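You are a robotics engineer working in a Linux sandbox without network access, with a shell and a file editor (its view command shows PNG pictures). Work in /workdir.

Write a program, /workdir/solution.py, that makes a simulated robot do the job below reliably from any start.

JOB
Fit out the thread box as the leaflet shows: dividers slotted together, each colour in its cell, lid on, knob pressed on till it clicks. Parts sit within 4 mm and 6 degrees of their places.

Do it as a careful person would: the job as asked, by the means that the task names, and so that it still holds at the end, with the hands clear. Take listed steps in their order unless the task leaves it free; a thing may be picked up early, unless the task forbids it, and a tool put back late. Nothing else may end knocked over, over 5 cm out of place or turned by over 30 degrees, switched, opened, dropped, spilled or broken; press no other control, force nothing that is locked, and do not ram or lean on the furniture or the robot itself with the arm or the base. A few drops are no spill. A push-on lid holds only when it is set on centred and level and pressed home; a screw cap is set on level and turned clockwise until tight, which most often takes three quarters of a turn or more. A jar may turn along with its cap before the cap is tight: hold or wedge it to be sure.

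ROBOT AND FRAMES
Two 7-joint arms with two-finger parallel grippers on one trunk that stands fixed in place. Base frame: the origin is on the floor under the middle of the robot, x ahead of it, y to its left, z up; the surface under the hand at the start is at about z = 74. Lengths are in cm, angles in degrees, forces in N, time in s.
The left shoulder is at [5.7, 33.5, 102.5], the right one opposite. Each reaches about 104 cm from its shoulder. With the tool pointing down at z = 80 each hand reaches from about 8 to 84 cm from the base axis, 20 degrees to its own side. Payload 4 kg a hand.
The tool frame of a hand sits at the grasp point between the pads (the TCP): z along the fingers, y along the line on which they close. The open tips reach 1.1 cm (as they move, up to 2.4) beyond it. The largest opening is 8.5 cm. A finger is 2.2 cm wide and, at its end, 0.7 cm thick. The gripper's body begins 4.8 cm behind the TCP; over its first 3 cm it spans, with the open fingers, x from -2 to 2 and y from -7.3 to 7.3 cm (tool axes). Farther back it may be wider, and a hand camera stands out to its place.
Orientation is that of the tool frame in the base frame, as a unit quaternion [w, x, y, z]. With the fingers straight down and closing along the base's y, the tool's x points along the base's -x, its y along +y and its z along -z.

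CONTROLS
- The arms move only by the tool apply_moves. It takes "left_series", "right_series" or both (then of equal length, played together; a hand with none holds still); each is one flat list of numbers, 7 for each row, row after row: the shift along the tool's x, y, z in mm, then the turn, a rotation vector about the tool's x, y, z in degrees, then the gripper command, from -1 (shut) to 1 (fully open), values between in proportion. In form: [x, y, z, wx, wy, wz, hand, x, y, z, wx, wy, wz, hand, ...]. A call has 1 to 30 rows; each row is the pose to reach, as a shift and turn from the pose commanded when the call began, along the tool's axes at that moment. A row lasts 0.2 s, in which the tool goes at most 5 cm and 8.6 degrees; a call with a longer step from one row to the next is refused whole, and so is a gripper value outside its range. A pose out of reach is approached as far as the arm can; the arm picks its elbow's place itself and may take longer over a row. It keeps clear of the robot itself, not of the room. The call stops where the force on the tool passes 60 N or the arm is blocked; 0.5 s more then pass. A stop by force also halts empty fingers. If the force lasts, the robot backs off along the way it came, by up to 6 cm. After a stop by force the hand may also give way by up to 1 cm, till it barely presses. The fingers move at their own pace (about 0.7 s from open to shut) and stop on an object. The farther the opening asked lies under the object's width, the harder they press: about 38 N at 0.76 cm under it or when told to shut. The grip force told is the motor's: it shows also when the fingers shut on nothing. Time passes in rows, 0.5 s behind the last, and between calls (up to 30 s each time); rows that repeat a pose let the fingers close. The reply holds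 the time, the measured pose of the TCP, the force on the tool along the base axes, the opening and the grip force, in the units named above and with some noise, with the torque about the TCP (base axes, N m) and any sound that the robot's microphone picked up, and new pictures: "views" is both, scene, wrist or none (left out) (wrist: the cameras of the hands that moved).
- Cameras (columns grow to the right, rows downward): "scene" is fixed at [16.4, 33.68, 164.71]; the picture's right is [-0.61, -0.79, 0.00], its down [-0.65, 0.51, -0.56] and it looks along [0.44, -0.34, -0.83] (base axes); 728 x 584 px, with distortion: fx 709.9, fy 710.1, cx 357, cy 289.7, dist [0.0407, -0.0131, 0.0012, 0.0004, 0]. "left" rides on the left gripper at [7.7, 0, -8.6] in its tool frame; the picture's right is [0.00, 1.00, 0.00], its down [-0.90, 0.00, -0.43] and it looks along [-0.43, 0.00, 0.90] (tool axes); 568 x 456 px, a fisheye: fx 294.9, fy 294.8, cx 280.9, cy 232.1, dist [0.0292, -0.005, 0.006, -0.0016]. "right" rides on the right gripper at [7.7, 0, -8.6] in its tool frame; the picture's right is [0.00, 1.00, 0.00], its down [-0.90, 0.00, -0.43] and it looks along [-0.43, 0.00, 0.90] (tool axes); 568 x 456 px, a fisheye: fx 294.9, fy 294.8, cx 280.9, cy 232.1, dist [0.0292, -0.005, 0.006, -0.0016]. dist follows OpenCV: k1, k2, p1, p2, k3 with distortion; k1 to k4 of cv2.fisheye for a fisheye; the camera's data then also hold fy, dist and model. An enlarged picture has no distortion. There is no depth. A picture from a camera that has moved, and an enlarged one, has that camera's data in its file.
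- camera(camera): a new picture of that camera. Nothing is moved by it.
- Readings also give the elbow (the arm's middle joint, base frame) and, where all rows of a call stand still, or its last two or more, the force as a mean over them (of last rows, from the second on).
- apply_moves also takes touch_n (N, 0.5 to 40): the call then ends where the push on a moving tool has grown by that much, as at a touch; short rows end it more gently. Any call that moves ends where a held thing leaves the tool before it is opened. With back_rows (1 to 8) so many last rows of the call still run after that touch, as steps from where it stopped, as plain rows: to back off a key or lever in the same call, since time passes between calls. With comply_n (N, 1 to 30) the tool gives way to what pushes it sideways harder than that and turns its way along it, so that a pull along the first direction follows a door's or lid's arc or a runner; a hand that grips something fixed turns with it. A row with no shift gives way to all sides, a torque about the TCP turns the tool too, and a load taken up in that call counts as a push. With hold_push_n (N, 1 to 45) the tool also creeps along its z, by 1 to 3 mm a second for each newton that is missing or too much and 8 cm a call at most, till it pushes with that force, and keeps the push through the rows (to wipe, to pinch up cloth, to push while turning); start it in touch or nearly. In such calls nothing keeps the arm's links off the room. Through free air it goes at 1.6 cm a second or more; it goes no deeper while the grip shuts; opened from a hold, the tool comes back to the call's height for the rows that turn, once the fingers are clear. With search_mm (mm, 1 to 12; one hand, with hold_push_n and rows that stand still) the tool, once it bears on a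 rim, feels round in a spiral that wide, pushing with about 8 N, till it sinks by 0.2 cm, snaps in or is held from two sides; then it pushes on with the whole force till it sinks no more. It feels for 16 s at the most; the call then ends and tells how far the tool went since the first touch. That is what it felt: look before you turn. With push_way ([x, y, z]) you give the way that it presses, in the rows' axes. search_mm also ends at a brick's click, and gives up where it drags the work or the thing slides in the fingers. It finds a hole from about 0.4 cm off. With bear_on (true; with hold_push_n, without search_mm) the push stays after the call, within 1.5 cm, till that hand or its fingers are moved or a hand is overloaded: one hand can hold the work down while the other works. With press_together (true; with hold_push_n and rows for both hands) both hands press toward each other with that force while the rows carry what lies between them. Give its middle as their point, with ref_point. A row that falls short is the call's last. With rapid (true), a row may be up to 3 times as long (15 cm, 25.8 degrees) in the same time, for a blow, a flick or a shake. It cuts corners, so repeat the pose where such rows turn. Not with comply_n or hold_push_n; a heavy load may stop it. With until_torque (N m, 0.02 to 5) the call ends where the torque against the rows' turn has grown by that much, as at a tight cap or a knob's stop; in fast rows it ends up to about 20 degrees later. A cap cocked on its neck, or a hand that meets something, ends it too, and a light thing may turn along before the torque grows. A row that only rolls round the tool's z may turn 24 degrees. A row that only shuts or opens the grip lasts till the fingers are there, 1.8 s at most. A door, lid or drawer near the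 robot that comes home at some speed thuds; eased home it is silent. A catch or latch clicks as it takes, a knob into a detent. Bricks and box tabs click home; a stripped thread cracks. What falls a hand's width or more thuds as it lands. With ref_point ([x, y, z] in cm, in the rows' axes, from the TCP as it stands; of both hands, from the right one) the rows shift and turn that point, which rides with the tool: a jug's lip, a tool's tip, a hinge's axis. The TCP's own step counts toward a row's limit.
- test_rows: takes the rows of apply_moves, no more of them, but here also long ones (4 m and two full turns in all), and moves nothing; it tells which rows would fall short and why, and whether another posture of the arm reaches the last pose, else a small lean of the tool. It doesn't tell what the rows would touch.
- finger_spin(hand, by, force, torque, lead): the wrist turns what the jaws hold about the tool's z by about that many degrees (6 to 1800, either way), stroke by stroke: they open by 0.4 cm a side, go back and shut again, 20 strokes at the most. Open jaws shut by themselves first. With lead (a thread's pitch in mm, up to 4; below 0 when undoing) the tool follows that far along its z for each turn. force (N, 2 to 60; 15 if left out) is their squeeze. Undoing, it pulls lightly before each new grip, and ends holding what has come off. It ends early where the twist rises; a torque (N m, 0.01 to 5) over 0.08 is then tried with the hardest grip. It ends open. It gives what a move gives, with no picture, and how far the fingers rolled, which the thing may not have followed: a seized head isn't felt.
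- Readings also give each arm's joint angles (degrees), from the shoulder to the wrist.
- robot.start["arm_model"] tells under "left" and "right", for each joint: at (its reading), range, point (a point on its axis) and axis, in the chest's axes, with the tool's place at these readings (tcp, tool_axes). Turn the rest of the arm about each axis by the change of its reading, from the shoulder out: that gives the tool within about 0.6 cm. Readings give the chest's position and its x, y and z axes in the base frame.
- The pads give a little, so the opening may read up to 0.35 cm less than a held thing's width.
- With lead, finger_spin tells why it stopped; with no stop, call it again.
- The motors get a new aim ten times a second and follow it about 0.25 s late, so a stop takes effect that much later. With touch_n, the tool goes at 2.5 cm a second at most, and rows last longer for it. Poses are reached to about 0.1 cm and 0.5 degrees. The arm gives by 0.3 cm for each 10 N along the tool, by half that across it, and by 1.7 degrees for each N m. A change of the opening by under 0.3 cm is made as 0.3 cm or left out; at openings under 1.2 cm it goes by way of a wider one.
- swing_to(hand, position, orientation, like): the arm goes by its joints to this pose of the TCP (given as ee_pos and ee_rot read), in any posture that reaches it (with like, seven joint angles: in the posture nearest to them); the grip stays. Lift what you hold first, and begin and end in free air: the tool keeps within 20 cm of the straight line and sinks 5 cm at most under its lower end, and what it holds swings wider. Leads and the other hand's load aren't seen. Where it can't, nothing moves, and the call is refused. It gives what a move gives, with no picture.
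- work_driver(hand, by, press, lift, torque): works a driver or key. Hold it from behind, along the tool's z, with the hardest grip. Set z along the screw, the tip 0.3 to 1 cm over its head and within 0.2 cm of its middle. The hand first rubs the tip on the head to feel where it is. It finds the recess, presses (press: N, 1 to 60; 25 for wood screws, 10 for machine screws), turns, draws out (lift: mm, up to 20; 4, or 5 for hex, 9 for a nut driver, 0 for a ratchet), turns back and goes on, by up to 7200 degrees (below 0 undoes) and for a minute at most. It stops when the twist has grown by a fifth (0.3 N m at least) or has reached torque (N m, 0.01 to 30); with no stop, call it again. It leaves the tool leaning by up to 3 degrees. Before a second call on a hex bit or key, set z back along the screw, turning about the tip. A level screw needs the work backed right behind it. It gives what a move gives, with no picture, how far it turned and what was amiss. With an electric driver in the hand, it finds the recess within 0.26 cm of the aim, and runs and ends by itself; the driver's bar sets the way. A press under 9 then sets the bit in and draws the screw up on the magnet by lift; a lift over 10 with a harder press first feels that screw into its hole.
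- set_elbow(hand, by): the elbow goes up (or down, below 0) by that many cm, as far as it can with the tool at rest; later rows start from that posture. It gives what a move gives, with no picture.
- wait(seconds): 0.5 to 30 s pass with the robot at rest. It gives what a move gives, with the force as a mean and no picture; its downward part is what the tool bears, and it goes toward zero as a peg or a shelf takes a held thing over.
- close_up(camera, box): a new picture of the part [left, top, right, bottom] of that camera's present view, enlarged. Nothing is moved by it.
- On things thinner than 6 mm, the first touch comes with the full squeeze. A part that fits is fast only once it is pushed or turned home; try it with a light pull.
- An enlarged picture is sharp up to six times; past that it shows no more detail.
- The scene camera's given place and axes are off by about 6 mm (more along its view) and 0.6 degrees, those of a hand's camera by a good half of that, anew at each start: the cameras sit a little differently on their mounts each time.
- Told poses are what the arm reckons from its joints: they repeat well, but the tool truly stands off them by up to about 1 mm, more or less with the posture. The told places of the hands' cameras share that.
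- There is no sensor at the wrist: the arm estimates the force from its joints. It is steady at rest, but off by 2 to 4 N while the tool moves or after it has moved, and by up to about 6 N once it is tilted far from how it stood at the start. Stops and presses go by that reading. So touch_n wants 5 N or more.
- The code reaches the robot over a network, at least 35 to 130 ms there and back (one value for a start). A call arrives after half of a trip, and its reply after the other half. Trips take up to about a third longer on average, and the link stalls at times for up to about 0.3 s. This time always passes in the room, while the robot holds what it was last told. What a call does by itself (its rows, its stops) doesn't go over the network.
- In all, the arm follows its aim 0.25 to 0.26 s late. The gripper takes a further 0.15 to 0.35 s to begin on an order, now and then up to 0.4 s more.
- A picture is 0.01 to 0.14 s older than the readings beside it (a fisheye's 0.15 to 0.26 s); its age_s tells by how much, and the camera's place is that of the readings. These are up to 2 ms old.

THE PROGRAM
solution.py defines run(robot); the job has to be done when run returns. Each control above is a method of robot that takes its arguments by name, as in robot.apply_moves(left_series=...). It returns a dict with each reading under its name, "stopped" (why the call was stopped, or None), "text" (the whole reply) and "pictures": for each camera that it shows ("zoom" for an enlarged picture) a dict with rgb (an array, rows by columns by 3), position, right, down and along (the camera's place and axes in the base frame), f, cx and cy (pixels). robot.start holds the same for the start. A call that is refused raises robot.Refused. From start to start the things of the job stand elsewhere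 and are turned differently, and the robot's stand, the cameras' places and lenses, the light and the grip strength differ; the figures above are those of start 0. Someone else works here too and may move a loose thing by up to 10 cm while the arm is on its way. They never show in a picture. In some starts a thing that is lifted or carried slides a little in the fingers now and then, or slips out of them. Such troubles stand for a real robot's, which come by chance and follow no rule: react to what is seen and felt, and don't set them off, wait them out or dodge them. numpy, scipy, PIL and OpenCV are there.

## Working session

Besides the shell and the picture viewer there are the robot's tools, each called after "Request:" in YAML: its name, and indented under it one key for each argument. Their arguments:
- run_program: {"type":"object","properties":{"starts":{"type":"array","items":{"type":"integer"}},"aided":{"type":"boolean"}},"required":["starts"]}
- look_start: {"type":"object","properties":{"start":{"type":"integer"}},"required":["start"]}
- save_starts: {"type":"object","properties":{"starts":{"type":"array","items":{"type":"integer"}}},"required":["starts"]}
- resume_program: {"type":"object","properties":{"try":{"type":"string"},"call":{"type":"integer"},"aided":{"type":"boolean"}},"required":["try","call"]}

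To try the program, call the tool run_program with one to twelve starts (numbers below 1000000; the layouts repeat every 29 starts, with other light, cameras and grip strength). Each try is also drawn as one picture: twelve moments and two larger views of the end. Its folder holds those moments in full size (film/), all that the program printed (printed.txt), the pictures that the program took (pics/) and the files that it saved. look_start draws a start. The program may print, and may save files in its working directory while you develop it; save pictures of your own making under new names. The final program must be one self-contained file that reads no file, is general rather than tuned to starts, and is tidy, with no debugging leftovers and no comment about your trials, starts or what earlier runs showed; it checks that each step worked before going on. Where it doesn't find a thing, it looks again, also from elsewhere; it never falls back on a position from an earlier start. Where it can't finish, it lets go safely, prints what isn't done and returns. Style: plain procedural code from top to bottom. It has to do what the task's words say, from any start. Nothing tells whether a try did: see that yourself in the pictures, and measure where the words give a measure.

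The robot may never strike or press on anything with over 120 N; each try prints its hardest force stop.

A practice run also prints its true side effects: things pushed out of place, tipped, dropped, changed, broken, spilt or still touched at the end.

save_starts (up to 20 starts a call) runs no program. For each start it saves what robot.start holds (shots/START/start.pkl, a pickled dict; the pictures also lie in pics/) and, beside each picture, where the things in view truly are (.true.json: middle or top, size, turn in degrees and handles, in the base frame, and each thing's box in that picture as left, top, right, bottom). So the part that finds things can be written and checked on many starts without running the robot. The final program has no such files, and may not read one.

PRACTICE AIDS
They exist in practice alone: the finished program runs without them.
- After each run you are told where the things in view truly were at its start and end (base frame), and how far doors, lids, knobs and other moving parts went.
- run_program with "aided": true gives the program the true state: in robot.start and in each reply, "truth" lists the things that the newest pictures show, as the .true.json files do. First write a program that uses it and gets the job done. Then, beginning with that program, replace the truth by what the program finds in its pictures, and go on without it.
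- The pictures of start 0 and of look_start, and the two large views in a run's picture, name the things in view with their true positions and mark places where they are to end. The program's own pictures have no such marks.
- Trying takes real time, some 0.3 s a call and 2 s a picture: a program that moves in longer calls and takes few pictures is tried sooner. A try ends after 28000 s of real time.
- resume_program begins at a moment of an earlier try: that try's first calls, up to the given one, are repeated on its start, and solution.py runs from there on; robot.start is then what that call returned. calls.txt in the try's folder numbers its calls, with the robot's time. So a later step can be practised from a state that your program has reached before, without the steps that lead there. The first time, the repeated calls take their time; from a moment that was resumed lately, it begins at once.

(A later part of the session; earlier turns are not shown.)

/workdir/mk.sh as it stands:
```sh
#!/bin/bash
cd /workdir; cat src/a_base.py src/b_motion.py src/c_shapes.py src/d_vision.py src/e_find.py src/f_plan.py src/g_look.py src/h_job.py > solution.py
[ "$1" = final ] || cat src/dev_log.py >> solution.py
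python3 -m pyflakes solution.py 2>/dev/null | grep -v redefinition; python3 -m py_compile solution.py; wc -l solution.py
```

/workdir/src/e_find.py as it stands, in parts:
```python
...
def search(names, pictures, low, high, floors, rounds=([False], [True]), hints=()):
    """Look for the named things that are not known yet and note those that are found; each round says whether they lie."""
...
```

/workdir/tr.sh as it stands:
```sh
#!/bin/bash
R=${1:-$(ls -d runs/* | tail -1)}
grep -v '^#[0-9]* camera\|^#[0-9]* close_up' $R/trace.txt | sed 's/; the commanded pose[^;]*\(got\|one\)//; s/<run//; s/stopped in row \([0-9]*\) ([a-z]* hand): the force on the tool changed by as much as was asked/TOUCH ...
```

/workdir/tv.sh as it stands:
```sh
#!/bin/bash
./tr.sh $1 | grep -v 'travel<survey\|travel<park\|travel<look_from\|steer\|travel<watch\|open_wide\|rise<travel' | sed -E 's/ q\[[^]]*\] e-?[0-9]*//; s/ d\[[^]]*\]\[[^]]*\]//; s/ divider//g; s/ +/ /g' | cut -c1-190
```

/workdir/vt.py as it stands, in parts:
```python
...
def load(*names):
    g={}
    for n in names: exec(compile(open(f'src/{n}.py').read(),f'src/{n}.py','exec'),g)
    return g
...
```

Request:
run_program:
  starts: [290,291,292,293,296,297,299,300,303,304]

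```text
start 290: the program ran to its end; ended at 736 s after 365 calls; force stops 0; side effects: none; picture: runs/035_start290/film.png
truly, at the start (base frame, cm): thread box middle [63.0, -8.0, 76.8], turned -74.0 degrees; slotted divider middle [69.9, 23.2, 76.4], turned -90.0 degrees; slotted divider middle [73.7, 23.2, 76.4], turned -90.0 degrees; slotted divider middle [77.5, 23.2, 76.4], turned -90.0 degrees; slotted divider middle [81.3, 23.2, 76.4], turned -90.0 degrees; red reel middle [53.2, 9.4, 77.5], turned -90.0 degrees; orange reel middle [59.6, 25.8, 77.5], turned 0.0 degrees; yellow reel middle [55.0, 34.3, 77.5], turned -169.0 degrees; green reel middle [55.6, -38.0, 77.5], turned -174.0 degrees; blue reel middle [65.3, 34.0, 77.5], turned -30.0 degrees; purple reel middle [54.6, -28.1, 77.5], turned -119.0 degrees; pink reel middle [63.3, 19.9, 77.5], turned -90.0 degrees; white reel middle [54.5, 18.1, 77.5], turned 87.0 degrees; black reel middle [52.5, 27.4, 77.5], turned 43.0 degrees; window lid middle [69.7, -36.3, 78.2], turned -86.0 degrees; lid knob middle [51.7, -47.2, 75.7], turned 43.0 degrees
truly, at the end (base frame, cm): 
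The thread box is fitted out.

start 291: the program ran to its end; ended at 1284 s after 600 calls; force stops 0; side effects: none; picture: runs/035_start291/film.png
truly, at the start (base frame, cm): thread box middle [67.2, -9.8, 76.8], turned -8.0 degrees; slotted divider middle [69.9, 18.2, 76.4], turned -90.0 degrees; slotted divider middle [73.7, 18.2, 76.4], turned -90.0 degrees; slotted divider middle [77.5, 18.2, 76.4], turned -90.0 degrees; slotted divider middle [81.3, 18.2, 76.4], turned -90.0 degrees; red reel middle [59.7, 7.2, 77.5], turned -77.0 degrees; orange reel middle [63.3, 28.2, 77.5], turned -90.0 degrees; yellow reel middle [55.5, 22.3, 77.5], turned -31.0 degrees; green reel middle [62.3, -38.2, 77.5], turned -123.0 degrees; blue reel middle [53.1, 7.5, 77.5], turned 88.0 degrees; purple reel middle [60.9, -46.8, 77.5], turned -34.0 degrees; pink reel middle [47.6, 15.3, 75.7], turned 90.0 degrees; white reel middle [55.3, 28.4, 77.5], turned 39.0 degrees; black reel middle [63.3, 21.6, 77.5], turned -90.0 degrees; window lid middle [78.4, -44.6, 78.2], turned 114.0 degrees; lid knob middle [48.6, -48.9, 75.1], turned -6.0 degrees
truly, at the end (base frame, cm): 
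Setback: the first lower divider slipped out of the fingers.
Setback: the orange slipped out of the fingers.
Setback: the pink is not where it was set down.
The thread box is fitted out.

start 292: the program ran to its end; ended at 1392 s after 628 calls; force stops 0; side effects: none; picture: runs/035_start292/film.png
truly, at the start (base frame, cm): thread box middle [72.1, 5.7, 76.8], turned -94.0 degrees; slotted divider middle [74.9, 33.2, 76.4], turned -90.0 degrees; slotted divider middle [78.7, 33.2, 76.4], turned -90.0 degrees; slotted divider middle [82.5, 33.2, 76.4], turned -90.0 degrees; slotted divider middle [86.3, 33.2, 76.4], turned -90.0 degrees; red reel middle [60.7, 34.4, 77.5], turned -134.0 degrees; orange reel middle [68.3, 43.2, 77.5], turned -90.0 degrees; yellow reel middle [58.8, 41.9, 77.5], turned -155.0 degrees; green reel middle [64.5, -14.3, 77.5], turned -114.0 degrees; blue reel middle [63.5, 22.9, 77.5], turned 135.0 degrees; purple reel middle [58.9, -42.2, 75.7], turned 175.0 degrees; pink reel middle [68.3, 29.9, 77.5], turned -90.0 degrees; white reel middle [52.3, 26.6, 75.7], turned 96.0 degrees; black reel middle [68.3, 36.5, 77.5], turned -90.0 degrees; window lid middle [75.0, -32.5, 78.2], turned 81.0 degrees; lid knob middle [59.3, -13.7, 75.7], turned -27.0 degrees
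truly, at the end (base frame, cm): 
Setback: the white is not where it was set down.
Setback: the lid slipped out of the fingers.
Setback: the lid slipped out of the fingers.
The thread box is fitted out.

start 293: the program ran to its end; ended at 927 s after 445 calls; force stops 0; side effects: none; picture: runs/035_start293/film.png
truly, at the start (base frame, cm): thread box middle [70.9, 9.5, 76.8], turned 169.0 degrees; slotted divider middle [74.9, 38.2, 76.4], turned -90.0 degrees; slotted divider middle [78.7, 38.2, 76.4], turned -90.0 degrees; slotted divider middle [82.5, 38.2, 76.4], turned -90.0 degrees; slotted divider middle [86.3, 38.2, 76.4], turned -90.0 degrees; red reel middle [60.8, 41.5, 77.5], turned -90.0 degrees; orange reel middle [66.5, 49.0, 77.5], turned 35.0 degrees; yellow reel middle [59.2, 50.1, 77.5], turned -117.0 degrees; green reel middle [59.5, -34.1, 76.9], turned -112.0 degrees; blue reel middle [68.2, 26.0, 77.5], turned -52.0 degrees; purple reel middle [48.8, -30.1, 75.7], turned -88.0 degrees; pink reel middle [69.9, 38.5, 77.5], turned 171.0 degrees; white reel middle [62.1, 34.5, 77.5], turned -74.0 degrees; black reel middle [61.9, 25.9, 77.5], turned 84.0 degrees; window lid middle [74.5, -27.0, 78.2], turned -96.0 degrees; lid knob middle [60.5, -23.8, 75.7], turned 26.0 degrees
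truly, at the end (base frame, cm): 
Setback: the fingers missed the lid.
The thread box is fitted out.

start 296: the program ran to its end; ended at 909 s after 452 calls; force stops 0; side effects: none; picture: runs/035_start296/film.png
truly, at the start (base frame, cm): thread box middle [65.0, -4.4, 76.8], turned -87.0 degrees; slotted divider middle [64.9, 23.2, 76.4], turned -90.0 degrees; slotted divider middle [68.7, 23.2, 76.4], turned -90.0 degrees; slotted divider middle [72.5, 23.2, 76.4], turned -90.0 degrees; slotted divider middle [76.3, 23.2, 76.4], turned -90.0 degrees; red reel middle [50.8, 26.5, 77.5], turned -90.0 degrees; orange reel middle [58.3, 33.2, 77.5], turned -90.0 degrees; yellow reel middle [50.8, 33.2, 77.5], turned -90.0 degrees; green reel middle [47.9, -53.1, 75.7], turned 175.0 degrees; blue reel middle [58.4, 18.0, 77.5], turned 7.0 degrees; purple reel middle [49.1, -22.4, 77.5], turned 81.0 degrees; pink reel middle [51.7, 9.6, 77.5], turned -90.0 degrees; white reel middle [48.0, 16.7, 77.5], turned -172.0 degrees; black reel middle [59.5, 24.0, 77.5], turned 119.0 degrees; window lid middle [69.2, -43.3, 78.1], turned 171.0 degrees; lid knob middle [49.4, -33.4, 75.7], turned 136.0 degrees
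truly, at the end (base frame, cm): 
Setback: the knob is no longer where it was.
The thread box is fitted out.

start 297: the program ran to its end; ended at 828 s after 398 calls; force stops 0; side effects: none; picture: runs/035_start297/film.png
truly, at the start (base frame, cm): thread box middle [69.4, -4.7, 76.8], turned 100.0 degrees; slotted divider middle [69.9, 23.2, 76.4], turned -90.0 degrees; slotted divider middle [73.7, 23.2, 76.4], turned -90.0 degrees; slotted divider middle [77.5, 23.2, 76.4], turned -90.0 degrees; slotted divider middle [81.3, 23.2, 76.4], turned -90.0 degrees; red reel middle [53.9, 13.5, 77.5], turned -93.0 degrees; orange reel middle [63.3, 33.2, 77.5], turned -90.0 degrees; yellow reel middle [55.8, 33.2, 77.5], turned -90.0 degrees; green reel middle [59.8, -24.7, 77.5], turned -150.0 degrees; blue reel middle [61.7, 10.8, 77.5], turned 0.0 degrees; purple reel middle [60.0, -40.1, 77.5], turned 113.0 degrees; pink reel middle [63.3, 17.8, 77.5], turned -33.0 degrees; white reel middle [54.8, 23.5, 77.5], turned 10.0 degrees; black reel middle [61.6, 24.7, 77.5], turned 56.0 degrees; window lid middle [74.9, -38.8, 78.2], turned -170.0 degrees; lid knob middle [53.7, -48.0, 75.1], turned 164.0 degrees
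truly, at the end (base frame, cm): thread box middle [68.5, -4.2, 76.8], turned 99.0 degrees; slotted divider middle [65.8, -4.6, 77.8], turned -81.0 degrees; slotted divider middle [71.1, -3.7, 77.8], turned -81.0 degrees; slotted divider middle [67.9, -1.5, 77.8], turned 10.0 degrees; slotted divider middle [68.9, -6.8, 77.8], turned 10.0 degrees; red reel middle [64.0, -10.2, 78.9], turned -99.0 degrees; orange reel middle [63.1, -5.1, 78.9], turned -96.0 degrees; yellow reel middle [62.3, 0.3, 78.9], turned -96.0 degrees; green reel middle [69.3, -9.5, 78.9], turned -156.0 degrees; blue reel middle [68.4, -4.1, 78.9], turned 9.0 degrees; purple reel middle [67.5, 1.2, 78.9], turned 121.0 degrees; pink reel middle [74.7, -8.6, 78.9], turned -8.0 degrees; white reel middle [73.8, -3.3, 78.9], turned 19.0 degrees; black reel middle [72.9, 2.1, 78.9], turned 50.0 degrees; window lid middle [68.4, -4.1, 79.6], turned -171.0 degrees; lid knob middle [68.4, -4.1, 83.6], turned 110.0 degrees
The thread box is fitted out.

start 299: the program ran to its end; ended at 855 s after 405 calls; force stops 0; side effects: none; picture: runs/035_start299/film.png
truly, at the start (base frame, cm): thread box middle [66.5, 5.2, 76.8], turned 97.0 degrees; slotted divider middle [64.9, 33.2, 76.4], turned -90.0 degrees; slotted divider middle [68.7, 33.2, 76.4], turned -90.0 degrees; slotted divider middle [72.5, 33.2, 76.4], turned -90.0 degrees; slotted divider middle [76.3, 33.2, 76.4], turned -90.0 degrees; red reel middle [50.0, 39.4, 77.5], turned -87.0 degrees; orange reel middle [57.3, 19.3, 77.5], turned 86.0 degrees; yellow reel middle [55.7, 43.6, 77.5], turned 129.0 degrees; green reel middle [50.2, -16.6, 77.5], turned -38.0 degrees; blue reel middle [49.1, 20.0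, 77.5], turned 168.0 degrees; purple reel middle [55.6, -40.5, 75.7], turned 4.0 degrees; pink reel middle [58.3, 29.9, 77.5], turned -90.0 degrees; white reel middle [50.7, 26.7, 77.5], turned 120.0 degrees; black reel middle [58.3, 36.5, 77.5], turned -90.0 degrees; window lid middle [72.4, -29.9, 78.2], turned 74.0 degrees; lid knob middle [54.1, -23.7, 75.7], turned -173.0 degrees
truly, at the end (base frame, cm): 
The thread box is fitted out.

start 300: the program ran to its end; ended at 730 s after 372 calls; force stops 0; side effects: none; picture: runs/035_start300/film.png
truly, at the start (base frame, cm): thread box middle [66.2, 3.7, 76.8], turned -169.0 degrees; slotted divider middle [64.9, 33.2, 76.4], turned -90.0 degrees; slotted divider middle [68.7, 33.2, 76.4], turned -90.0 degrees; slotted divider middle [72.5, 33.2, 76.4], turned -90.0 degrees; slotted divider middle [76.3, 33.2, 76.4], turned -90.0 degrees; red reel middle [50.8, 42.4, 77.5], turned 0.0 degrees; orange reel middle [48.3, 22.0, 77.5], turned -77.0 degrees; yellow reel middle [59.1, 45.0, 77.5], turned -170.0 degrees; green reel middle [56.2, -16.3, 77.5], turned -139.0 degrees; blue reel middle [55.6, 19.9, 77.5], turned -162.0 degrees; purple reel middle [41.2, -34.9, 76.9], turned 157.0 degrees; pink reel middle [59.3, 27.3, 77.5], turned 148.0 degrees; white reel middle [51.9, 33.9, 77.5], turned -22.0 degrees; black reel middle [58.3, 36.5, 77.5], turned -90.0 degrees; window lid middle [72.8, -28.3, 78.2], turned -178.0 degrees; lid knob middle [50.2, -24.0, 75.7], turned 151.0 degrees
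truly, at the end (base frame, cm): thread box middle [65.6, 3.9, 76.8], turned -168.0 degrees; slotted divider middle [66.1, 1.2, 77.8], turned -168.0 degrees; slotted divider middle [65.1, 6.5, 77.8], turned -168.0 degrees; slotted divider middle [63.0, 3.3, 77.8], turned -78.0 degrees; slotted divider middle [68.2, 4.4, 77.8], turned -79.0 degrees; red reel middle [71.9, -0.2, 78.9], turned 12.0 degrees; orange reel middle [66.8, -1.5, 78.9], turned -80.0 degrees; yellow reel middle [61.4, -2.7, 78.9], turned -173.0 degrees; green reel middle [70.9, 5.0, 78.9], turned -142.0 degrees; blue reel middle [65.6, 4.0, 78.9], turned -164.0 degrees; purple reel middle [60.4, 2.8, 78.9], turned 154.0 degrees; pink reel middle [69.8, 10.4, 78.9], turned 145.0 degrees; white reel middle [64.6, 9.3, 78.9], turned -25.0 degrees; black reel middle [59.1, 8.0, 78.9], turned -93.0 degrees; window lid middle [65.7, 3.8, 79.6], turned -168.0 degrees; lid knob middle [65.7, 3.8, 83.6], turned 150.0 degrees
The thread box is fitted out.

start 303: the program ran to its end; ended at 923 s after 427 calls; force stops 0; side effects: none; picture: runs/035_start303/film.png
truly, at the start (base frame, cm): thread box middle [61.2, 9.3, 76.8], turned 102.0 degrees; slotted divider middle [64.9, 38.2, 76.4], turned -90.0 degrees; slotted divider middle [68.7, 38.2, 76.4], turned -90.0 degrees; slotted divider middle [72.5, 38.2, 76.4], turned -90.0 degrees; slotted divider middle [76.3, 38.2, 76.4], turned -90.0 degrees; red reel middle [50.8, 41.5, 77.5], turned -90.0 degrees; orange reel middle [59.8, 49.8, 77.5], turned -177.0 degrees; yellow reel middle [50.8, 48.2, 77.5], turned -90.0 degrees; green reel middle [51.5, -31.3, 77.5], turned 90.0 degrees; blue reel middle [58.3,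 28.2, 77.5], turned -90.0 degrees; purple reel middle [49.7, -8.0, 77.5], turned -109.0 degrees; pink reel middle [52.1, 28.5, 77.5], turned 53.0 degrees; white reel middle [50.8, 34.9, 77.5], turned -90.0 degrees; black reel middle [60.0, 42.0, 77.5], turned 175.0 degrees; window lid middle [72.5, -24.9, 78.1], turned -80.0 degrees; lid knob middle [55.4, -15.5, 75.7], turned -21.0 degrees
truly, at the end (base frame, cm): 
Setback: the second upper divider slipped out of the fingers.
The thread box is fitted out.

start 304: the program ran to its end; ended at 1113 s after 533 calls; force stops 0; side effects: none; picture: runs/035_start304/film.png
truly, at the start (base frame, cm): thread box middle [68.5, -5.4, 76.8], turned 80.0 degrees; slotted divider middle [69.9, 23.2, 76.4], turned -90.0 degrees; slotted divider middle [73.7, 23.2, 76.4], turned -90.0 degrees; slotted divider middle [77.5, 23.2, 76.4], turned -90.0 degrees; slotted divider middle [81.3, 23.2, 76.4], turned -90.0 degrees; red reel middle [46.8, 24.5, 75.7], turned -95.0 degrees; orange reel middle [62.3, 33.4, 77.5], turned -53.0 degrees; yellow reel middle [55.8, 33.2, 77.5], turned -90.0 degrees; green reel middle [60.6, -46.1, 77.5], turned 36.0 degrees; blue reel middle [62.1, 10.5, 77.5], turned 129.0 degrees; purple reel middle [55.7, -27.5, 77.5], turned -60.0 degrees; pink reel middle [63.3, 19.9, 77.5], turned -90.0 degrees; white reel middle [55.6, 15.7, 77.5], turned 41.0 degrees; black reel middle [63.3, 26.5, 77.5], turned -90.0 degrees; window lid middle [74.6, -42.3, 78.2], turned -86.0 degrees; lid knob middle [55.1, -42.9, 75.7], turned -176.0 degrees
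truly, at the end (base frame, cm): thread box middle [68.0, -4.9, 76.8], turned 80.0 degrees; slotted divider middle [65.3, -4.5, 77.8], turned -100.0 degrees; slotted divider middle [70.6, -5.3, 77.8], turned -100.0 degrees; slotted divider middle [68.5, -2.3, 77.8], turned -9.0 degrees; slotted divider middle [67.5, -7.5, 77.8], turned -9.0 degrees; red reel middle [61.7, -9.3, 78.9], turned 169.0 degrees; orange reel middle [62.7, -4.1, 78.9], turned -49.0 degrees; yellow reel middle [63.6, 1.4, 78.9], turned -86.0 degrees; green reel middle [67.0, -10.1, 78.9], turned 41.0 degrees; blue reel middle [67.9, -4.8, 78.9], turned 134.0 degrees; purple reel middle [69.1, 0.5, 78.9], turned -69.0 degrees; pink reel middle [72.4, -11.2, 78.9], turned -60.0 degrees; white reel middle [73.2, -5.9, 78.9], turned 61.0 degrees; black reel middle [74.3, -0.6, 78.9], turned -84.0 degrees; window lid middle [68.0, -4.8, 79.6], turned -100.0 degrees; lid knob middle [68.0, -4.8, 83.6], turned -165.0 degrees
Setback: the red slipped out of the fingers.
Setback: the purple is no longer where it was.
The thread box is fitted out.
```

```bash
cd /workdir && cp solution.py final_v1.py && cp -r src src_v8 && ./mk.sh && echo 'dict()' > inject.txt
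```

```text
1922 solution.py
```

Request:
run_program:
  starts: [291,292,293]
  aided: true

```text
start 291: the program ran to its end; ended at 779 s after 398 calls; force stops 0; side effects: none; picture: runs/036_start291/film.png
truly, at the start (base frame, cm): thread box middle [67.2, -9.8, 76.8], turned -8.0 degrees; slotted divider middle [69.9, 18.2, 76.4], turned -90.0 degrees; slotted divider middle [73.7, 18.2, 76.4], turned -90.0 degrees; slotted divider middle [77.5, 18.2, 76.4], turned -90.0 degrees; slotted divider middle [81.3, 18.2, 76.4], turned -90.0 degrees; red reel middle [59.7, 7.2, 77.5], turned -77.0 degrees; orange reel middle [63.3, 28.2, 77.5], turned -90.0 degrees; yellow reel middle [55.5, 22.3, 77.5], turned -31.0 degrees; green reel middle [62.3, -38.2, 77.5], turned -123.0 degrees; blue reel middle [53.1, 7.5, 77.5], turned 88.0 degrees; purple reel middle [60.9, -46.8, 77.5], turned -34.0 degrees; pink reel middle [47.6, 15.3, 75.7], turned 90.0 degrees; white reel middle [55.3, 28.4, 77.5], turned 39.0 degrees; black reel middle [63.3, 21.6, 77.5], turned -90.0 degrees; window lid middle [78.4, -44.6, 78.2], turned 114.0 degrees; lid knob middle [48.6, -48.9, 75.1], turned -6.0 degrees
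truly, at the end (base frame, cm): 
The thread box is fitted out.

start 292: the program ran to its end; ended at 1119 s after 511 calls; force stops 0; side effects: none; picture: runs/036_start292/film.png
truly, at the start (base frame, cm): thread box middle [72.1, 5.7, 76.8], turned -94.0 degrees; slotted divider middle [74.9, 33.2, 76.4], turned -90.0 degrees; slotted divider middle [78.7, 33.2, 76.4], turned -90.0 degrees; slotted divider middle [82.5, 33.2, 76.4], turned -90.0 degrees; slotted divider middle [86.3, 33.2, 76.4], turned -90.0 degrees; red reel middle [60.7, 34.4, 77.5], turned -134.0 degrees; orange reel middle [68.3, 43.2, 77.5], turned -90.0 degrees; yellow reel middle [58.8, 41.9, 77.5], turned -155.0 degrees; green reel middle [64.5, -14.3, 77.5], turned -114.0 degrees; blue reel middle [63.5, 22.9, 77.5], turned 135.0 degrees; purple reel middle [58.9, -42.2, 75.7], turned 175.0 degrees; pink reel middle [68.3, 29.9, 77.5], turned -90.0 degrees; white reel middle [52.3, 26.6, 75.7], turned 96.0 degrees; black reel middle [68.3, 36.5, 77.5], turned -90.0 degrees; window lid middle [75.0, -32.5, 78.2], turned 81.0 degrees; lid knob middle [59.3, -13.7, 75.7], turned -27.0 degrees
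truly, at the end (base frame, cm): thread box middle [71.6, 6.3, 76.8], turned -95.0 degrees; slotted divider middle [74.3, 6.0, 77.8], turned -95.0 degrees; slotted divider middle [68.9, 6.5, 77.8], turned -95.0 degrees; slotted divider middle [71.4, 3.5, 77.8], turned -5.0 degrees; slotted divider middle [71.8, 8.9, 77.8], turned -6.0 degrees; red reel middle [77.5, 11.1, 78.9], turned -125.0 degrees; orange reel middle [77.1, 5.8, 78.9], turned -80.0 degrees; yellow reel middle [76.6, 0.4, 78.9], turned -161.0 degrees; green reel middle [72.1, 11.7, 78.9], turned -134.0 degrees; blue reel middle [71.6, 6.3, 78.9], turned 130.0 degrees; purple reel middle [71.1, 0.9, 78.9], turned 5.0 degrees; pink reel middle [66.7, 12.2, 78.9], turned -81.0 degrees; white reel middle [66.2, 6.7, 78.9], turned 75.0 degrees; black reel middle [65.7, 1.2, 78.9], turned -95.0 degrees; window lid middle [71.6, 6.2, 79.6], turned 85.0 degrees; lid knob middle [71.6, 6.2, 83.6], turned -47.0 degrees
Setback: the second upper divider slipped out of the fingers.
The thread box is fitted out.

start 293: the program ran to its end; ended at 826 s after 398 calls; force stops 0; side effects: none; picture: runs/036_start293/film.png
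truly, at the start (base frame, cm): thread box middle [70.9, 9.5, 76.8], turned 169.0 degrees; slotted divider middle [74.9, 38.2, 76.4], turned -90.0 degrees; slotted divider middle [78.7, 38.2, 76.4], turned -90.0 degrees; slotted divider middle [82.5, 38.2, 76.4], turned -90.0 degrees; slotted divider middle [86.3, 38.2, 76.4], turned -90.0 degrees; red reel middle [60.8, 41.5, 77.5], turned -90.0 degrees; orange reel middle [66.5, 49.0, 77.5], turned 35.0 degrees; yellow reel middle [59.2, 50.1, 77.5], turned -117.0 degrees; green reel middle [59.5, -34.1, 76.9], turned -112.0 degrees; blue reel middle [68.2, 26.0, 77.5], turned -52.0 degrees; purple reel middle [48.8, -30.1, 75.7], turned -88.0 degrees; pink reel middle [69.9, 38.5, 77.5], turned 171.0 degrees; white reel middle [62.1, 34.5, 77.5], turned -74.0 degrees; black reel middle [61.9, 25.9, 77.5], turned 84.0 degrees; window lid middle [74.5, -27.0, 78.2], turned -96.0 degrees; lid knob middle [60.5, -23.8, 75.7], turned 26.0 degrees
truly, at the end (base frame, cm): 
The thread box is fitted out.
```

```bash
cd /workdir && ls runs/035_start291/pics | sed -n '1,4p;$p'; ls runs/035_start291/pics | wc -l; for s in 291 292 293; do echo == $s; ls runs/035_start$s/pics | grep png | sed 's/.png//; s/_left/L/; s/_right/R/; s/_zoom/z/; s/_scene/S/' | tr '\n' ' ' | sed -E 's/([0-9]+)L( [0-9]+L){5}( [0-9]+R){6}/\n[SURVEY \1]\n/g' | awk '/SURVEY/{print;next}{n=split($0,a," "); s=""; for(i=(n>7?n-7:1);i<=n;i++) s=s" "a[i]; print "   ..." s}'; done
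```

```text
000_left.json
000_left.png
000_right.json
000_right.png
650_zoom.png
388
== 291
   ... 000L 000R 000S
[SURVEY 006]
   ... 042L 047R 054L 056L
[SURVEY 070]
   ... 225L 227L 234L 235z 240L 241z 245L 247L
[SURVEY 258]
   ... 440L 442L 445L 447L 453L 454z 459L 460z
[SURVEY 467]
   ... 626R 628R 634R 635z 640R 641z 649R 650z
== 292
   ... 000L 000R 000S
[SURVEY 006]
   ... 391L 393L 399L 400z 406L 407z 412L 413z
[SURVEY 418]
   ... 488L 489z 494L 495z 501L 503L 507R 509R
[SURVEY 520]
   ... 550R 552R 555R 559R 563R 566R 569R 571R
[SURVEY 583]
   ... 658R 661R 667R 668z 673R 674z 681R 682z
== 293
   ... 000L 000R 000S
[SURVEY 006]
   ... 372L 373z 378L 379z 382L 384L 391R 393R
[SURVEY 403]
   ... 468R 470R 476R 477z 482R 483z 491R 492z
```

```bash
cd /workdir && cat > mont.py <<'E'
import sys,glob,cv2,numpy as np
ims=[]
for a in sys.argv[2:]:
    r,ns=a.split(':')
    for n in ns.split(','):
        f=glob.glob(f'runs/{r}/pics/{int(n):03d}_*.png')[0]; im=cv2.resize(cv2.imread(f),(380,305),interpolation=cv2.INTER_AREA); cv2.putText(im,r[-3:]+':'+n,(5,18),0,.6,(0,255,255),2); ims.append(im)
c=int(sys.argv[1]); ims+=[0*ims[0]]*(-len(ims)%c)
cv2.imwrite('view/a.png',np.vstack([np.hstack(ims[i:i+c]) for i in range(0,len(ims),c)]))
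E
python3 mont.py 4 035_start291:447,453,454,459 035_start292:393,399,406,412 035_start293:391,393,384,403
```

```text
(no output)
```

View /workdir/view/a.png

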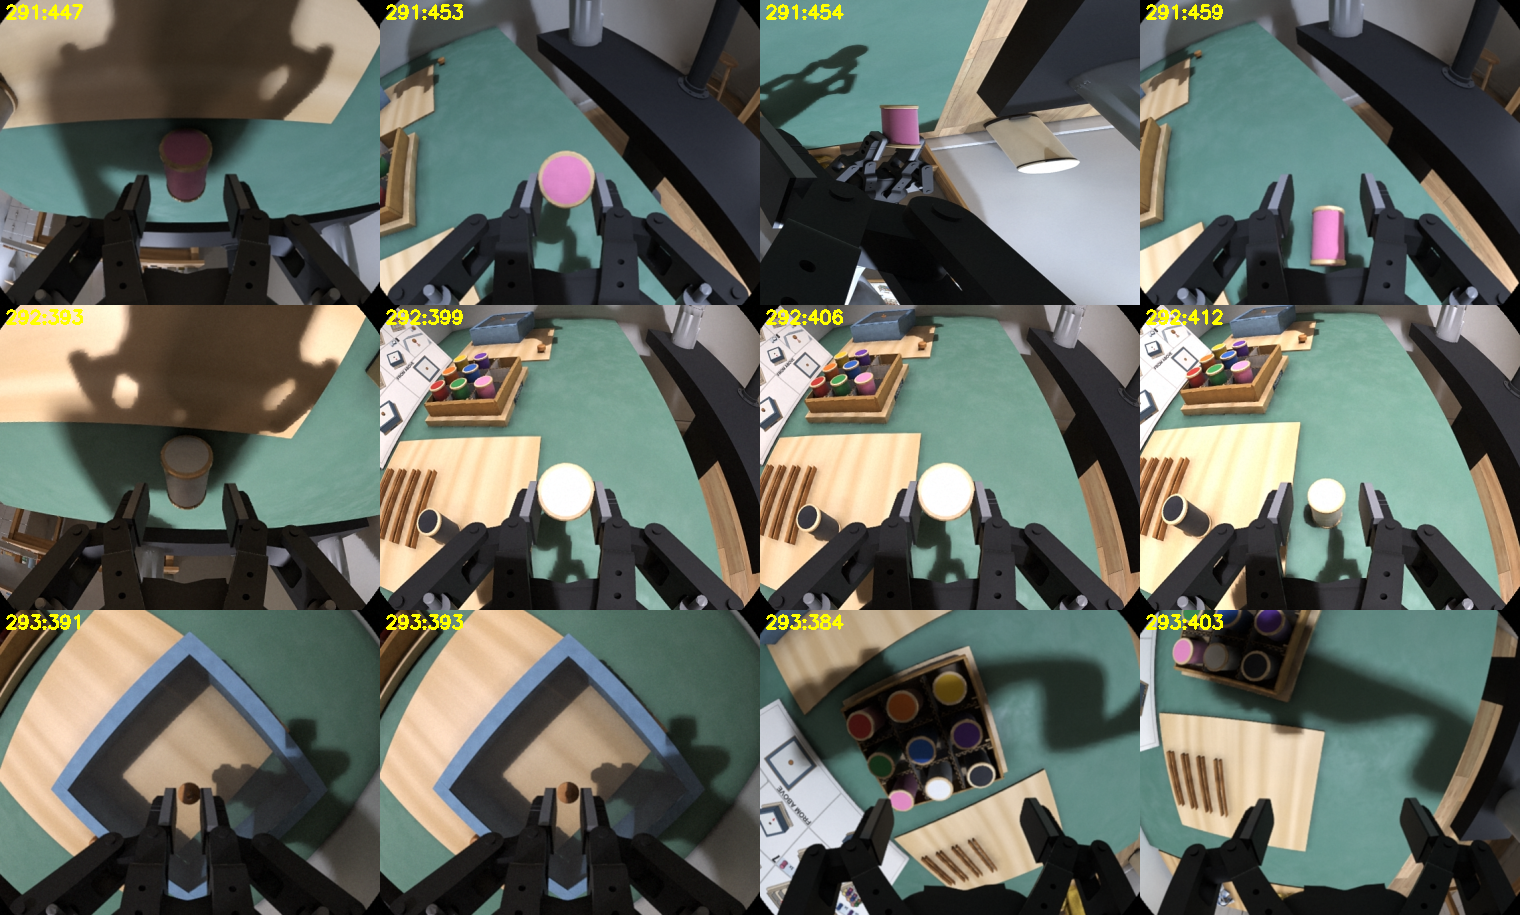

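```bash
cd /workdir && sed -n '345,362p' runs/035_start293/calls.txt | tr '\n' ';'; echo; grep -n camera runs/035_start293/calls.txt | awk -F: '$1>330 && $1<375' | cut -d: -f2 | tr '\n' ';'; python3 -c "
import json
for n in (391,393): d=json.load(open(f'runs/035_start293/pics/{n}_right.json')); print({k:d[k] for k in d if k in('position','age_s','time_s')})"
```

```text
345 707.4 s apply_moves;346 708.4 s apply_moves;347 708.6 s camera;348 709.7 s apply_moves;349 710.0 s camera;350 710.8 s apply_moves;351 713.1 s apply_moves;352 719.4 s apply_moves;353 721.6 s apply_moves;354 722.6 s apply_moves;355 725.7 s apply_moves;356 731.6 s apply_moves;357 735.3 s apply_moves;358 735.4 s camera;359 739.9 s apply_moves;360 740.1 s camera;361 742.4 s apply_moves;362 742.5 s camera;
335 676.4 s camera;339 681.7 s camera;341 686.5 s camera;347 708.6 s camera;349 710.0 s camera;358 735.4 s camera;360 740.1 s camera;362 742.5 s camera;364 745.2 s camera;366 747.9 s camera;368 752.4 s camera;372 762.5 s camera;374 767.1 s camera;{'position': [78.1, -23.83, 96.19], 'age_s': 0.17}
{'position': [78.31, -23.78, 96.49], 'age_s': 0.185}
```

```bash
cd /workdir && cat > probe.py <<'E'
def run(robot):
    print(robot.start["text"][:900])
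    robot.close_up(camera="right", box=[220, 220, 350, 330])
    r = robot.wait(seconds=1)
    print(r["right_finger_gap"], r["right_grasp_force"], [t for t in r.get("truth", []) if "lid" in t["name"]])
E
cp probe.py solution.py
```

```text
(no output)
```

Request:
resume_program:
  try: "035_start293"
  call: 352
  aided: true

```text
start 293: the program ran to its end; ended at 721 s after 2 calls; force stops 0; side effects: thr lid is still touched; picture: runs/037_start293/film.png
truly, at the start (base frame, cm): thread box middle [70.9, 9.5, 76.8], turned 169.0 degrees; slotted divider middle [74.9, 38.2, 76.4], turned -90.0 degrees; slotted divider middle [78.7, 38.2, 76.4], turned -90.0 degrees; slotted divider middle [82.5, 38.2, 76.4], turned -90.0 degrees; slotted divider middle [86.3, 38.2, 76.4], turned -90.0 degrees; red reel middle [60.8, 41.5, 77.5], turned -90.0 degrees; orange reel middle [66.5, 49.0, 77.5], turned 35.0 degrees; yellow reel middle [59.2, 50.1, 77.5], turned -117.0 degrees; green reel middle [59.5, -34.1, 76.9], turned -112.0 degrees; blue reel middle [68.2, 26.0, 77.5], turned -52.0 degrees; purple reel middle [48.8, -30.1, 75.7], turned -88.0 degrees; pink reel middle [69.9, 38.5, 77.5], turned 171.0 degrees; white reel middle [62.1, 34.5, 77.5], turned -74.0 degrees; black reel middle [61.9, 25.9, 77.5], turned 84.0 degrees; window lid middle [74.5, -27.0, 78.2], turned -96.0 degrees; lid knob middle [60.5, -23.8, 75.7], turned 26.0 degrees
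truly, at the end (base frame, cm): 
time_s: 719.4
left_ee_pos: [55.72, 28.78, 100.39]
left_ee_rot: [0.224, 0.483, 0.837, -0.128]
left_ft_force: [-1.3, -0.3, -2.0]
left_mean force: [-1.21, -0.09, -2.11]
left_ft_torque: [-0.09, -0.31, 0.22]
left_finger_gap: 8.53
left_grasp_force: 0.1
left_joint angles: [3.2, 21.4, 21.5, 97.3, -42.4, 62.2, -83.2]
left_elbow: [21.6, 32.71, 141.58]
right_ee_pos: [74.48, -27.1, 83.74]
right_ee_rot: [-0.045, 0.933, 0.336, 0.124]
right_ft_force: [-2.1, 0.6, 5.4]
right_mean force: [-2.05, 0.55, 5.25]
right_ft_torque: [0.01, -0.19, 0.04]
right_finger_gap: 0.47
right_grasp_force: 1.5
right_joint angles: [-3.1, 54.3, -8.1, 61.9, -3.7, 52.2, 40.6]
right_elbow: [39.99, -35.42, 127.09]
right joints allow a turn about the tool's z of: [240.0, -160.0]
chest position: [-0.01, 0.0, 102.46]
chest axes: [[1.0, 0.0, 0.0001], [0.0, 1.0, 0.0], [-0.0001, 0.0, 1.0]]
0.47 1.6 []
```

```bash
cd /workdir && ./mk.sh && echo 'dict(drop=ORDER,rows=(4,14),setbacks=18,p=.4,seed=3)' > inject.txt
```

```text
1922 solution.py
```

Request:
run_program:
  starts: [305,306,308,309,310,311]
  aided: true

```text
start 305: the program ran to its end; ended at 1778 s after 783 calls; force stops 0; side effects: none; picture: runs/038_start305/film.png
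truly, at the start (base frame, cm): thread box middle [64.7, -0.3, 76.8], turned -8.0 degrees; slotted divider middle [64.9, 28.2, 76.4], turned -90.0 degrees; slotted divider middle [68.7, 28.2, 76.4], turned -90.0 degrees; slotted divider middle [72.5, 28.2, 76.4], turned -90.0 degrees; slotted divider middle [76.3, 28.2, 76.4], turned -90.0 degrees; red reel middle [47.9, 30.9, 77.5], turned 72.0 degrees; orange reel middle [59.5, 17.4, 77.5], turned 4.0 degrees; yellow reel middle [59.6, 39.6, 77.5], turned -34.0 degrees; green reel middle [50.3, -28.4, 77.5], turned 132.0 degrees; blue reel middle [53.2, 15.0, 77.5], turned 58.0 degrees; purple reel middle [53.2, -19.8, 77.5], turned 38.0 degrees; pink reel middle [58.3, 24.9, 77.5], turned -90.0 degrees; white reel middle [50.8, 24.9, 77.5], turned -90.0 degrees; black reel middle [58.3, 31.5, 77.5], turned -90.0 degrees; window lid middle [73.7, -33.5, 78.2], turned -76.0 degrees; lid knob middle [49.8, -37.1, 75.7], turned 96.0 degrees
truly, at the end (base frame, cm): 
Setback: the orange is no longer where it was.
Setback: the orange slipped out of the fingers.
Setback: the yellow slipped out of the fingers.
Setback: the green slipped out of the fingers.
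Setback: the black slipped out of the fingers.
Setback: the lid slipped out of the fingers.
Setback: the knob slipped out of the fingers.
The thread box is fitted out.

start 306: the program ran to its end; ended at 2174 s after 928 calls; force stops 0; side effects: none; picture: runs/038_start306/film.png
truly, at the start (base frame, cm): thread box middle [62.7, 5.1, 76.8], turned -91.0 degrees; slotted divider middle [64.9, 33.2, 76.4], turned -90.0 degrees; slotted divider middle [68.7, 33.2, 76.4], turned -90.0 degrees; slotted divider middle [72.5, 33.2, 76.4], turned -90.0 degrees; slotted divider middle [76.3, 33.2, 76.4], turned -90.0 degrees; red reel middle [51.0, 34.8, 77.5], turned 9.0 degrees; orange reel middle [59.2, 42.8, 77.5], turned 58.0 degrees; yellow reel middle [50.8, 43.2, 77.5], turned -90.0 degrees; green reel middle [51.3, -19.8, 77.5], turned -90.0 degrees; blue reel middle [58.9, 16.7, 77.2], turned 19.0 degrees; purple reel middle [49.9, -31.2, 77.5], turned -169.0 degrees; pink reel middle [58.3, 29.9, 77.5], turned -90.0 degrees; white reel middle [50.5, 22.8, 77.5], turned -79.0 degrees; black reel middle [58.3, 36.5, 77.5], turned -90.0 degrees; window lid middle [65.2, -30.0, 78.2], turned 7.0 degrees; lid knob middle [35.3, -34.8, 75.1], turned -50.0 degrees
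truly, at the end (base frame, cm): 
Setback: the first lower divider slipped out of the fingers.
Setback: the first upper divider slipped out of the fingers.
Setback: the first upper divider is not to be seen.
Setback: the first upper divider is not to be seen.
Setback: the first upper divider is no longer where it was.
Setback: the first upper divider slipped out of the fingers.
Setback: the second upper divider slipped out of the fingers.
Setback: the blue slipped out of the fingers.
Setback: the black slipped out of the fingers.
Setback: the lid slipped out of the fingers.
The thread box is fitted out.

start 308: the program ran to its end; ended at 2113 s after 883 calls; force stops 0; side effects: none; picture: runs/038_start308/film.png
truly, at the start (base frame, cm): thread box middle [68.3, 3.2, 76.8], turned -88.0 degrees; slotted divider middle [69.9, 33.2, 76.4], turned -90.0 degrees; slotted divider middle [73.7, 33.2, 76.4], turned -90.0 degrees; slotted divider middle [77.5, 33.2, 76.4], turned -90.0 degrees; slotted divider middle [81.3, 33.2, 76.4], turned -90.0 degrees; red reel middle [54.2, 40.4, 77.5], turned 161.0 degrees; orange reel middle [65.0, 45.0, 77.5], turned -68.0 degrees; yellow reel middle [52.9, 16.8, 76.9], turned -88.0 degrees; green reel middle [55.8, -31.5, 77.5], turned -143.0 degrees; blue reel middle [62.2, 19.9, 77.5], turned -131.0 degrees; purple reel middle [54.5, -19.6, 77.5], turned -45.0 degrees; pink reel middle [65.3, 28.3, 77.5], turned 34.0 degrees; white reel middle [52.8, 28.1, 77.5], turned 151.0 degrees; black reel middle [64.6, 37.6, 77.5], turned -91.0 degrees; window lid middle [69.8, -26.3, 78.2], turned 86.0 degrees; lid knob middle [60.8, -12.0, 75.7], turned 68.0 degrees
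truly, at the end (base frame, cm): thread box middle [67.6, 3.8, 76.8], turned -88.0 degrees; slotted divider middle [70.3, 3.9, 77.8], turned -88.0 degrees; slotted divider middle [64.9, 3.7, 77.8], turned -89.0 degrees; slotted divider middle [67.7, 1.0, 77.8], turned -178.0 degrees; slotted divider middle [67.5, 6.5, 77.8], turned -178.0 degrees; red reel middle [72.9, 9.2, 78.9], turned 138.0 degrees; orange reel middle [73.0, 3.9, 78.9], turned -128.0 degrees; yellow reel middle [73.2, -1.8, 78.9], turned -153.0 degrees; green reel middle [67.4, 9.3, 78.9], turned -137.0 degrees; blue reel middle [67.6, 3.8, 78.9], turned -129.0 degrees; purple reel middle [67.9, -1.8, 78.9], turned -44.0 degrees; pink reel middle [62.1, 9.0, 78.9], turned 34.0 degrees; white reel middle [62.2, 3.6, 78.9], turned 51.0 degrees; black reel middle [62.4, -1.8, 78.9], turned -93.0 degrees; window lid middle [67.6, 3.8, 79.6], turned 92.0 degrees; lid knob middle [67.6, 3.8, 83.6], turned 69.0 degrees
Setback: the red slipped out of the fingers.
Setback: the orange slipped out of the fingers.
Setback: the yellow slipped out of the fingers.
Setback: the green slipped out of the fingers.
Setback: the white slipped out of the fingers.
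Setback: the lid slipped out of the fingers.
Setback: the knob is not to be seen.
The thread box is fitted out.

start 309: the program ran to its end; ended at 2301 s after 998 calls; force stops 0; side effects: none; picture: runs/038_start309/film.png
truly, at the start (base frame, cm): thread box middle [72.0, -6.3, 76.8], turned -87.0 degrees; slotted divider middle [74.9, 23.2, 76.4], turned -90.0 degrees; slotted divider middle [78.7, 23.2, 76.4], turned -90.0 degrees; slotted divider middle [82.5, 23.2, 76.4], turned -90.0 degrees; slotted divider middle [86.3, 23.2, 76.4], turned -90.0 degrees; red reel middle [58.6, 26.3, 77.5], turned -44.0 degrees; orange reel middle [67.9, 28.6, 77.5], turned -127.0 degrees; yellow reel middle [69.7, 18.9, 77.5], turned 59.0 degrees; green reel middle [60.3, -37.3, 77.5], turned -109.0 degrees; blue reel middle [61.7, 11.7, 77.5], turned 156.0 degrees; purple reel middle [62.4, -22.9, 77.5], turned 160.0 degrees; pink reel middle [62.3, 18.4, 77.5], turned -57.0 degrees; white reel middle [52.3, 20.0, 75.7], turned -90.0 degrees; black reel middle [68.3, 12.7, 77.5], turned -107.0 degrees; window lid middle [77.6, -40.6, 78.2], turned 178.0 degrees; lid knob middle [61.9, -46.4, 75.7], turned 177.0 degrees
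truly, at the end (base frame, cm): 
Setback: the second lower divider slipped out of the fingers.
Setback: the fingers missed the second lower divider.
Setback: the yellow slipped out of the fingers.
Setback: the first upper divider slipped out of the fingers.
Setback: the green is no longer where it was.
Setback: the green slipped out of the fingers.
Setback: the pink slipped out of the fingers.
Setback: the knob slipped out of the fingers.
The thread box is fitted out.

start 310: the program ran to its end; ended at 1448 s after 633 calls; force stops 0; side effects: none; picture: runs/038_start310/film.png
truly, at the start (base frame, cm): thread box middle [68.8, 5.2, 76.8], turned -90.0 degrees; slotted divider middle [69.9, 33.2, 76.4], turned -90.0 degrees; slotted divider middle [73.7, 33.2, 76.4], turned -90.0 degrees; slotted divider middle [77.5, 33.2, 76.4], turned -90.0 degrees; slotted divider middle [81.3, 33.2, 76.4], turned -90.0 degrees; red reel middle [55.8, 36.5, 77.5], turned -90.0 degrees; orange reel middle [58.5, 43.5, 77.5], turned -54.0 degrees; yellow reel middle [62.5, 26.4, 77.5], turned 116.0 degrees; green reel middle [55.2, -33.2, 77.5], turned -84.0 degrees; blue reel middle [61.0, 16.7, 77.2], turned -76.0 degrees; purple reel middle [54.4, -16.5, 77.5], turned 119.0 degrees; pink reel middle [52.7, 16.2, 76.9], turned 43.0 degrees; white reel middle [55.8, 26.3, 77.5], turned -2.0 degrees; black reel middle [65.2, 39.0, 77.5], turned 99.0 degrees; window lid middle [69.9, -21.1, 78.2], turned -87.0 degrees; lid knob middle [55.1, -24.6, 75.7], turned -57.0 degrees
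truly, at the end (base frame, cm): thread box middle [68.2, 5.2, 76.8], turned -89.0 degrees; slotted divider middle [70.9, 5.1, 77.8], turned -89.0 degrees; slotted divider middle [65.5, 5.1, 77.8], turned 91.0 degrees; slotted divider middle [68.3, 2.4, 77.8], turned -180.0 degrees; slotted divider middle [68.1, 7.8, 77.8], turned 180.0 degrees; red reel middle [73.6, 10.6, 78.9], turned -89.0 degrees; orange reel middle [73.7, 5.2, 78.9], turned -54.0 degrees; yellow reel middle [73.7, -0.2, 78.9], turned 116.0 degrees; green reel middle [68.2, 10.6, 78.9], turned -83.0 degrees; blue reel middle [68.2, 5.2, 78.9], turned -110.0 degrees; purple reel middle [68.2, -0.3, 78.9], turned 105.0 degrees; pink reel middle [62.8, 10.6, 78.9], turned 44.0 degrees; white reel middle [62.8, 5.0, 78.9], turned -2.0 degrees; black reel middle [62.9, -0.4, 78.9], turned 100.0 degrees; window lid middle [68.2, 5.2, 79.6], turned -90.0 degrees; lid knob middle [68.2, 5.2, 83.6], turned -56.0 degrees
Setback: the first lower divider slipped out of the fingers.
Setback: the second lower divider slipped out of the fingers.
Setback: the blue is no longer where it was.
Setback: the black slipped out of the fingers.
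The thread box is fitted out.

start 311: the program ran to its end; ended at 2383 s after 1018 calls; force stops 0; side effects: none; picture: runs/038_start311/film.png
truly, at the start (base frame, cm): thread box middle [66.0, -8.1, 76.8], turned 96.0 degrees; slotted divider middle [74.9, 23.2, 76.4], turned -90.0 degrees; slotted divider middle [78.7, 23.2, 76.4], turned -90.0 degrees; slotted divider middle [82.5, 23.2, 76.4], turned -90.0 degrees; slotted divider middle [86.3, 23.2, 76.4], turned -90.0 degrees; red reel middle [60.8, 26.5, 77.5], turned -90.0 degrees; orange reel middle [52.4, 17.5, 75.7], turned 90.0 degrees; yellow reel middle [60.8, 33.2, 77.5], turned -90.0 degrees; green reel middle [59.1, -47.8, 77.5], turned 163.0 degrees; blue reel middle [67.9, 6.2, 75.7], turned 175.0 degrees; purple reel middle [61.6, -27.0, 77.5], turned 93.0 degrees; pink reel middle [69.3, 19.2, 77.5], turned -75.0 degrees; white reel middle [62.3, 9.9, 77.5], turned -156.0 degrees; black reel middle [68.3, 26.5, 77.5], turned -90.0 degrees; window lid middle [78.2, -43.8, 78.2], turned -43.0 degrees; lid knob middle [60.6, -37.1, 75.7], turned 46.0 degrees
truly, at the end (base frame, cm): 
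Setback: the first lower divider slipped out of the fingers.
Setback: the first upper divider is no longer where it was.
Setback: the first upper divider is not to be seen.
Setback: the first upper divider is not to be seen.
Setback: the second upper divider slipped out of the fingers.
Setback: the red slipped out of the fingers.
Setback: the yellow slipped out of the fingers.
Setback: the yellow is no longer where it was.
Setback: the green slipped out of the fingers.
Setback: the blue slipped out of the fingers.
The thread box is fitted out.
```

```bash
cd /workdir && cat > off.py <<'E'
import re,glob,sys,numpy as np
TH='red orange yellow green blue purple pink white black'.split(); out=[]
v=lambda s:np.array(s.split(),float)
for f in sorted(sum((glob.glob(f'runs/{a}_*/trace.txt') for a in sys.argv[1:]),[])):
    L=open(f).read().split('\n'); box=None; last={}
    for i,l in enumerate(L):
        m=re.search(r'OK .* box \[(.*?)\] y(\S+) t\S+ \| err\[(.*?)\] y(\S+)',l)
        if m and 'OLD' not in l: box=(v(m[1]),float(m[2]),v(m[3]),i)
        m=re.search(r'confirm True (\w+) ev(\S+) (\w+) \[(.*?)\] \S+ t\S+ \| err\[(.*?)\]',l)
        if m and m[3] in TH and box and 'OLD' not in l and i-box[3]<22:
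            r,c=divmod(TH.index(m[3]),3); a=np.radians(box[1]); x,y=5.4*(c-1),5.4*(1-r); d=np.array([x*np.cos(a)-y*np.sin(a),x*np.sin(a)+y*np.cos(a)])
            meas=v(m[4])[:2]-box[0][:2]-d; true=meas-v(m[5])[:2]+box[2][:2]
            last[m[3]]=(np.linalg.norm(true),np.linalg.norm(meas),np.linalg.norm(true-meas),f[5:17],m[3],m[1],m[2],i)
    out+=last.values()
A=np.array([o[:3] for o in out]); print(len(A)); print(np.percentile(A,[50,90,97,99,100],axis=0).round(2))
for o in sorted(out,reverse=True)[:14]: print(*np.round(o[:3],2),*o[3:])
E
python3 off.py 031 032 034 036 038; ./tv.sh runs/038_start308 | grep 'yellow' | cut -c1-150 | sed -E 's/ before.* after//' | tail -14
```

```text
224
[[0.09 0.07 0.06]
 [0.16 0.13 0.1 ]
 [0.22 0.17 0.12]
 [0.26 0.22 0.13]
 [0.35 0.32 0.15]]
0.35 0.32 0.06 038_start308 yellow True 0.45 814
0.3 0.26 0.04 034_start178 green True 0.46 1026
0.26 0.23 0.04 031_start189 yellow True 0.41 956
0.26 0.21 0.04 038_start308 purple True 0.44 820
0.24 0.17 0.1 032_start229 white True 0.35 493
0.24 0.13 0.11 031_start178 purple True 0.40 711
0.22 0.21 0.12 036_start291 pink True 0.31 359
0.22 0.15 0.07 038_start306 pink True 0.27 862
0.21 0.18 0.04 034_start178 yellow True 0.42 1024
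0.2 0.13 0.08 031_start179 white True 0.39 623
0.2 0.14 0.08 038_start306 orange True 0.43 852
0.2 0.19 0.05 031_start189 pink True 0.32 964
0.2 0.11 0.14 038_start305 pink True 0.32 716
0.2 0.11 0.09 031_start182 green True 0.41 425
 hold [387, 388] ev0.36>0.48 yellow [44. 0.17 85.97] y60.2 t0.5 | err[-0.1 0.17 0.07] y168.0 t179
 refit [393, 394] OK ev0.37 moved0.07 yellow [44.02 -0.05 76.9 ] y60.1 t0.0 | err[-0.08 0.05 0. ] y168.0 t180
PLAN yellow right cost 1.8 final True from yellow [44.02 -0.05 76.9 ] y60.1 t0.0 | err[-0.08 0.05 0. ] y168.0 t180 OLD
 refit [400] OK ev0.42 moved0.23 yellow [44.01 -0.28 76.9 ] y60.1 t0.0 | err[-0.09 -0.18 0. ] y168.0 t180
 refit [402] OK ev0.43 moved0.05 yellow [44.05 -0.32 76.9 ] y60.1 t0.0 | err[-0.05 -0.22 0. ] y168.0 t180
 hold [408, 409] ev0.30>0.38 yellow [73.08 -1.52 86.05] y-133.2 t0.5 | err[-0.12 -0.12 -0.05] y-160.0
 refit [414, 415] OK ev0.36 moved0.08 yellow [73.07 -1.6 78.9 ] y-133.3 t0.0 | err[-0.03 -0.1 0. ] y-160.0 t180
 confirm True True ev0.36 yellow [73.08 -1.59 78.9 ] y-133.4 t0.0 | err[-0.02 -0.09 -0. ] y-160.0 t180
 confirm True True ev0.35 yellow [73.05 -1.59 78.9 ] y-133.6 t0.0 | err[-0.05 -0.09 0. ] y-160.0 t180
 confirm True True ev0.37 yellow [73.09 -1.61 78.9 ] y-133.5 t0.0 | err[-0.01 -0.11 0. ] y-160.0 t180
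 refit [683, 685] OK ev0.42 moved0.08 yellow [72.93 -1.53 78.9 ] y-133.5 t0.0 | err[-0.17 -0.03 0. ] y-160.0 t180
 confirm True True ev0.43 yellow [73.01 -1.57 78.9 ] y-133.5 t0.0 | err[-0.09 -0.07 0. ] y-160.0 t180
 refit [782, 784] OK ev0.45 moved0.27 yellow [73.04 -1.81 78.9 ] y-133.5 t0.0 | err[-0.16 -0.01 0. ] y-153.0 t180
 confirm True True ev0.45 yellow [73.05 -1.81 78.9 ] y-133.5 t0.0 | err[-0.15 -0.01 0. ] y-153.0 t180
```

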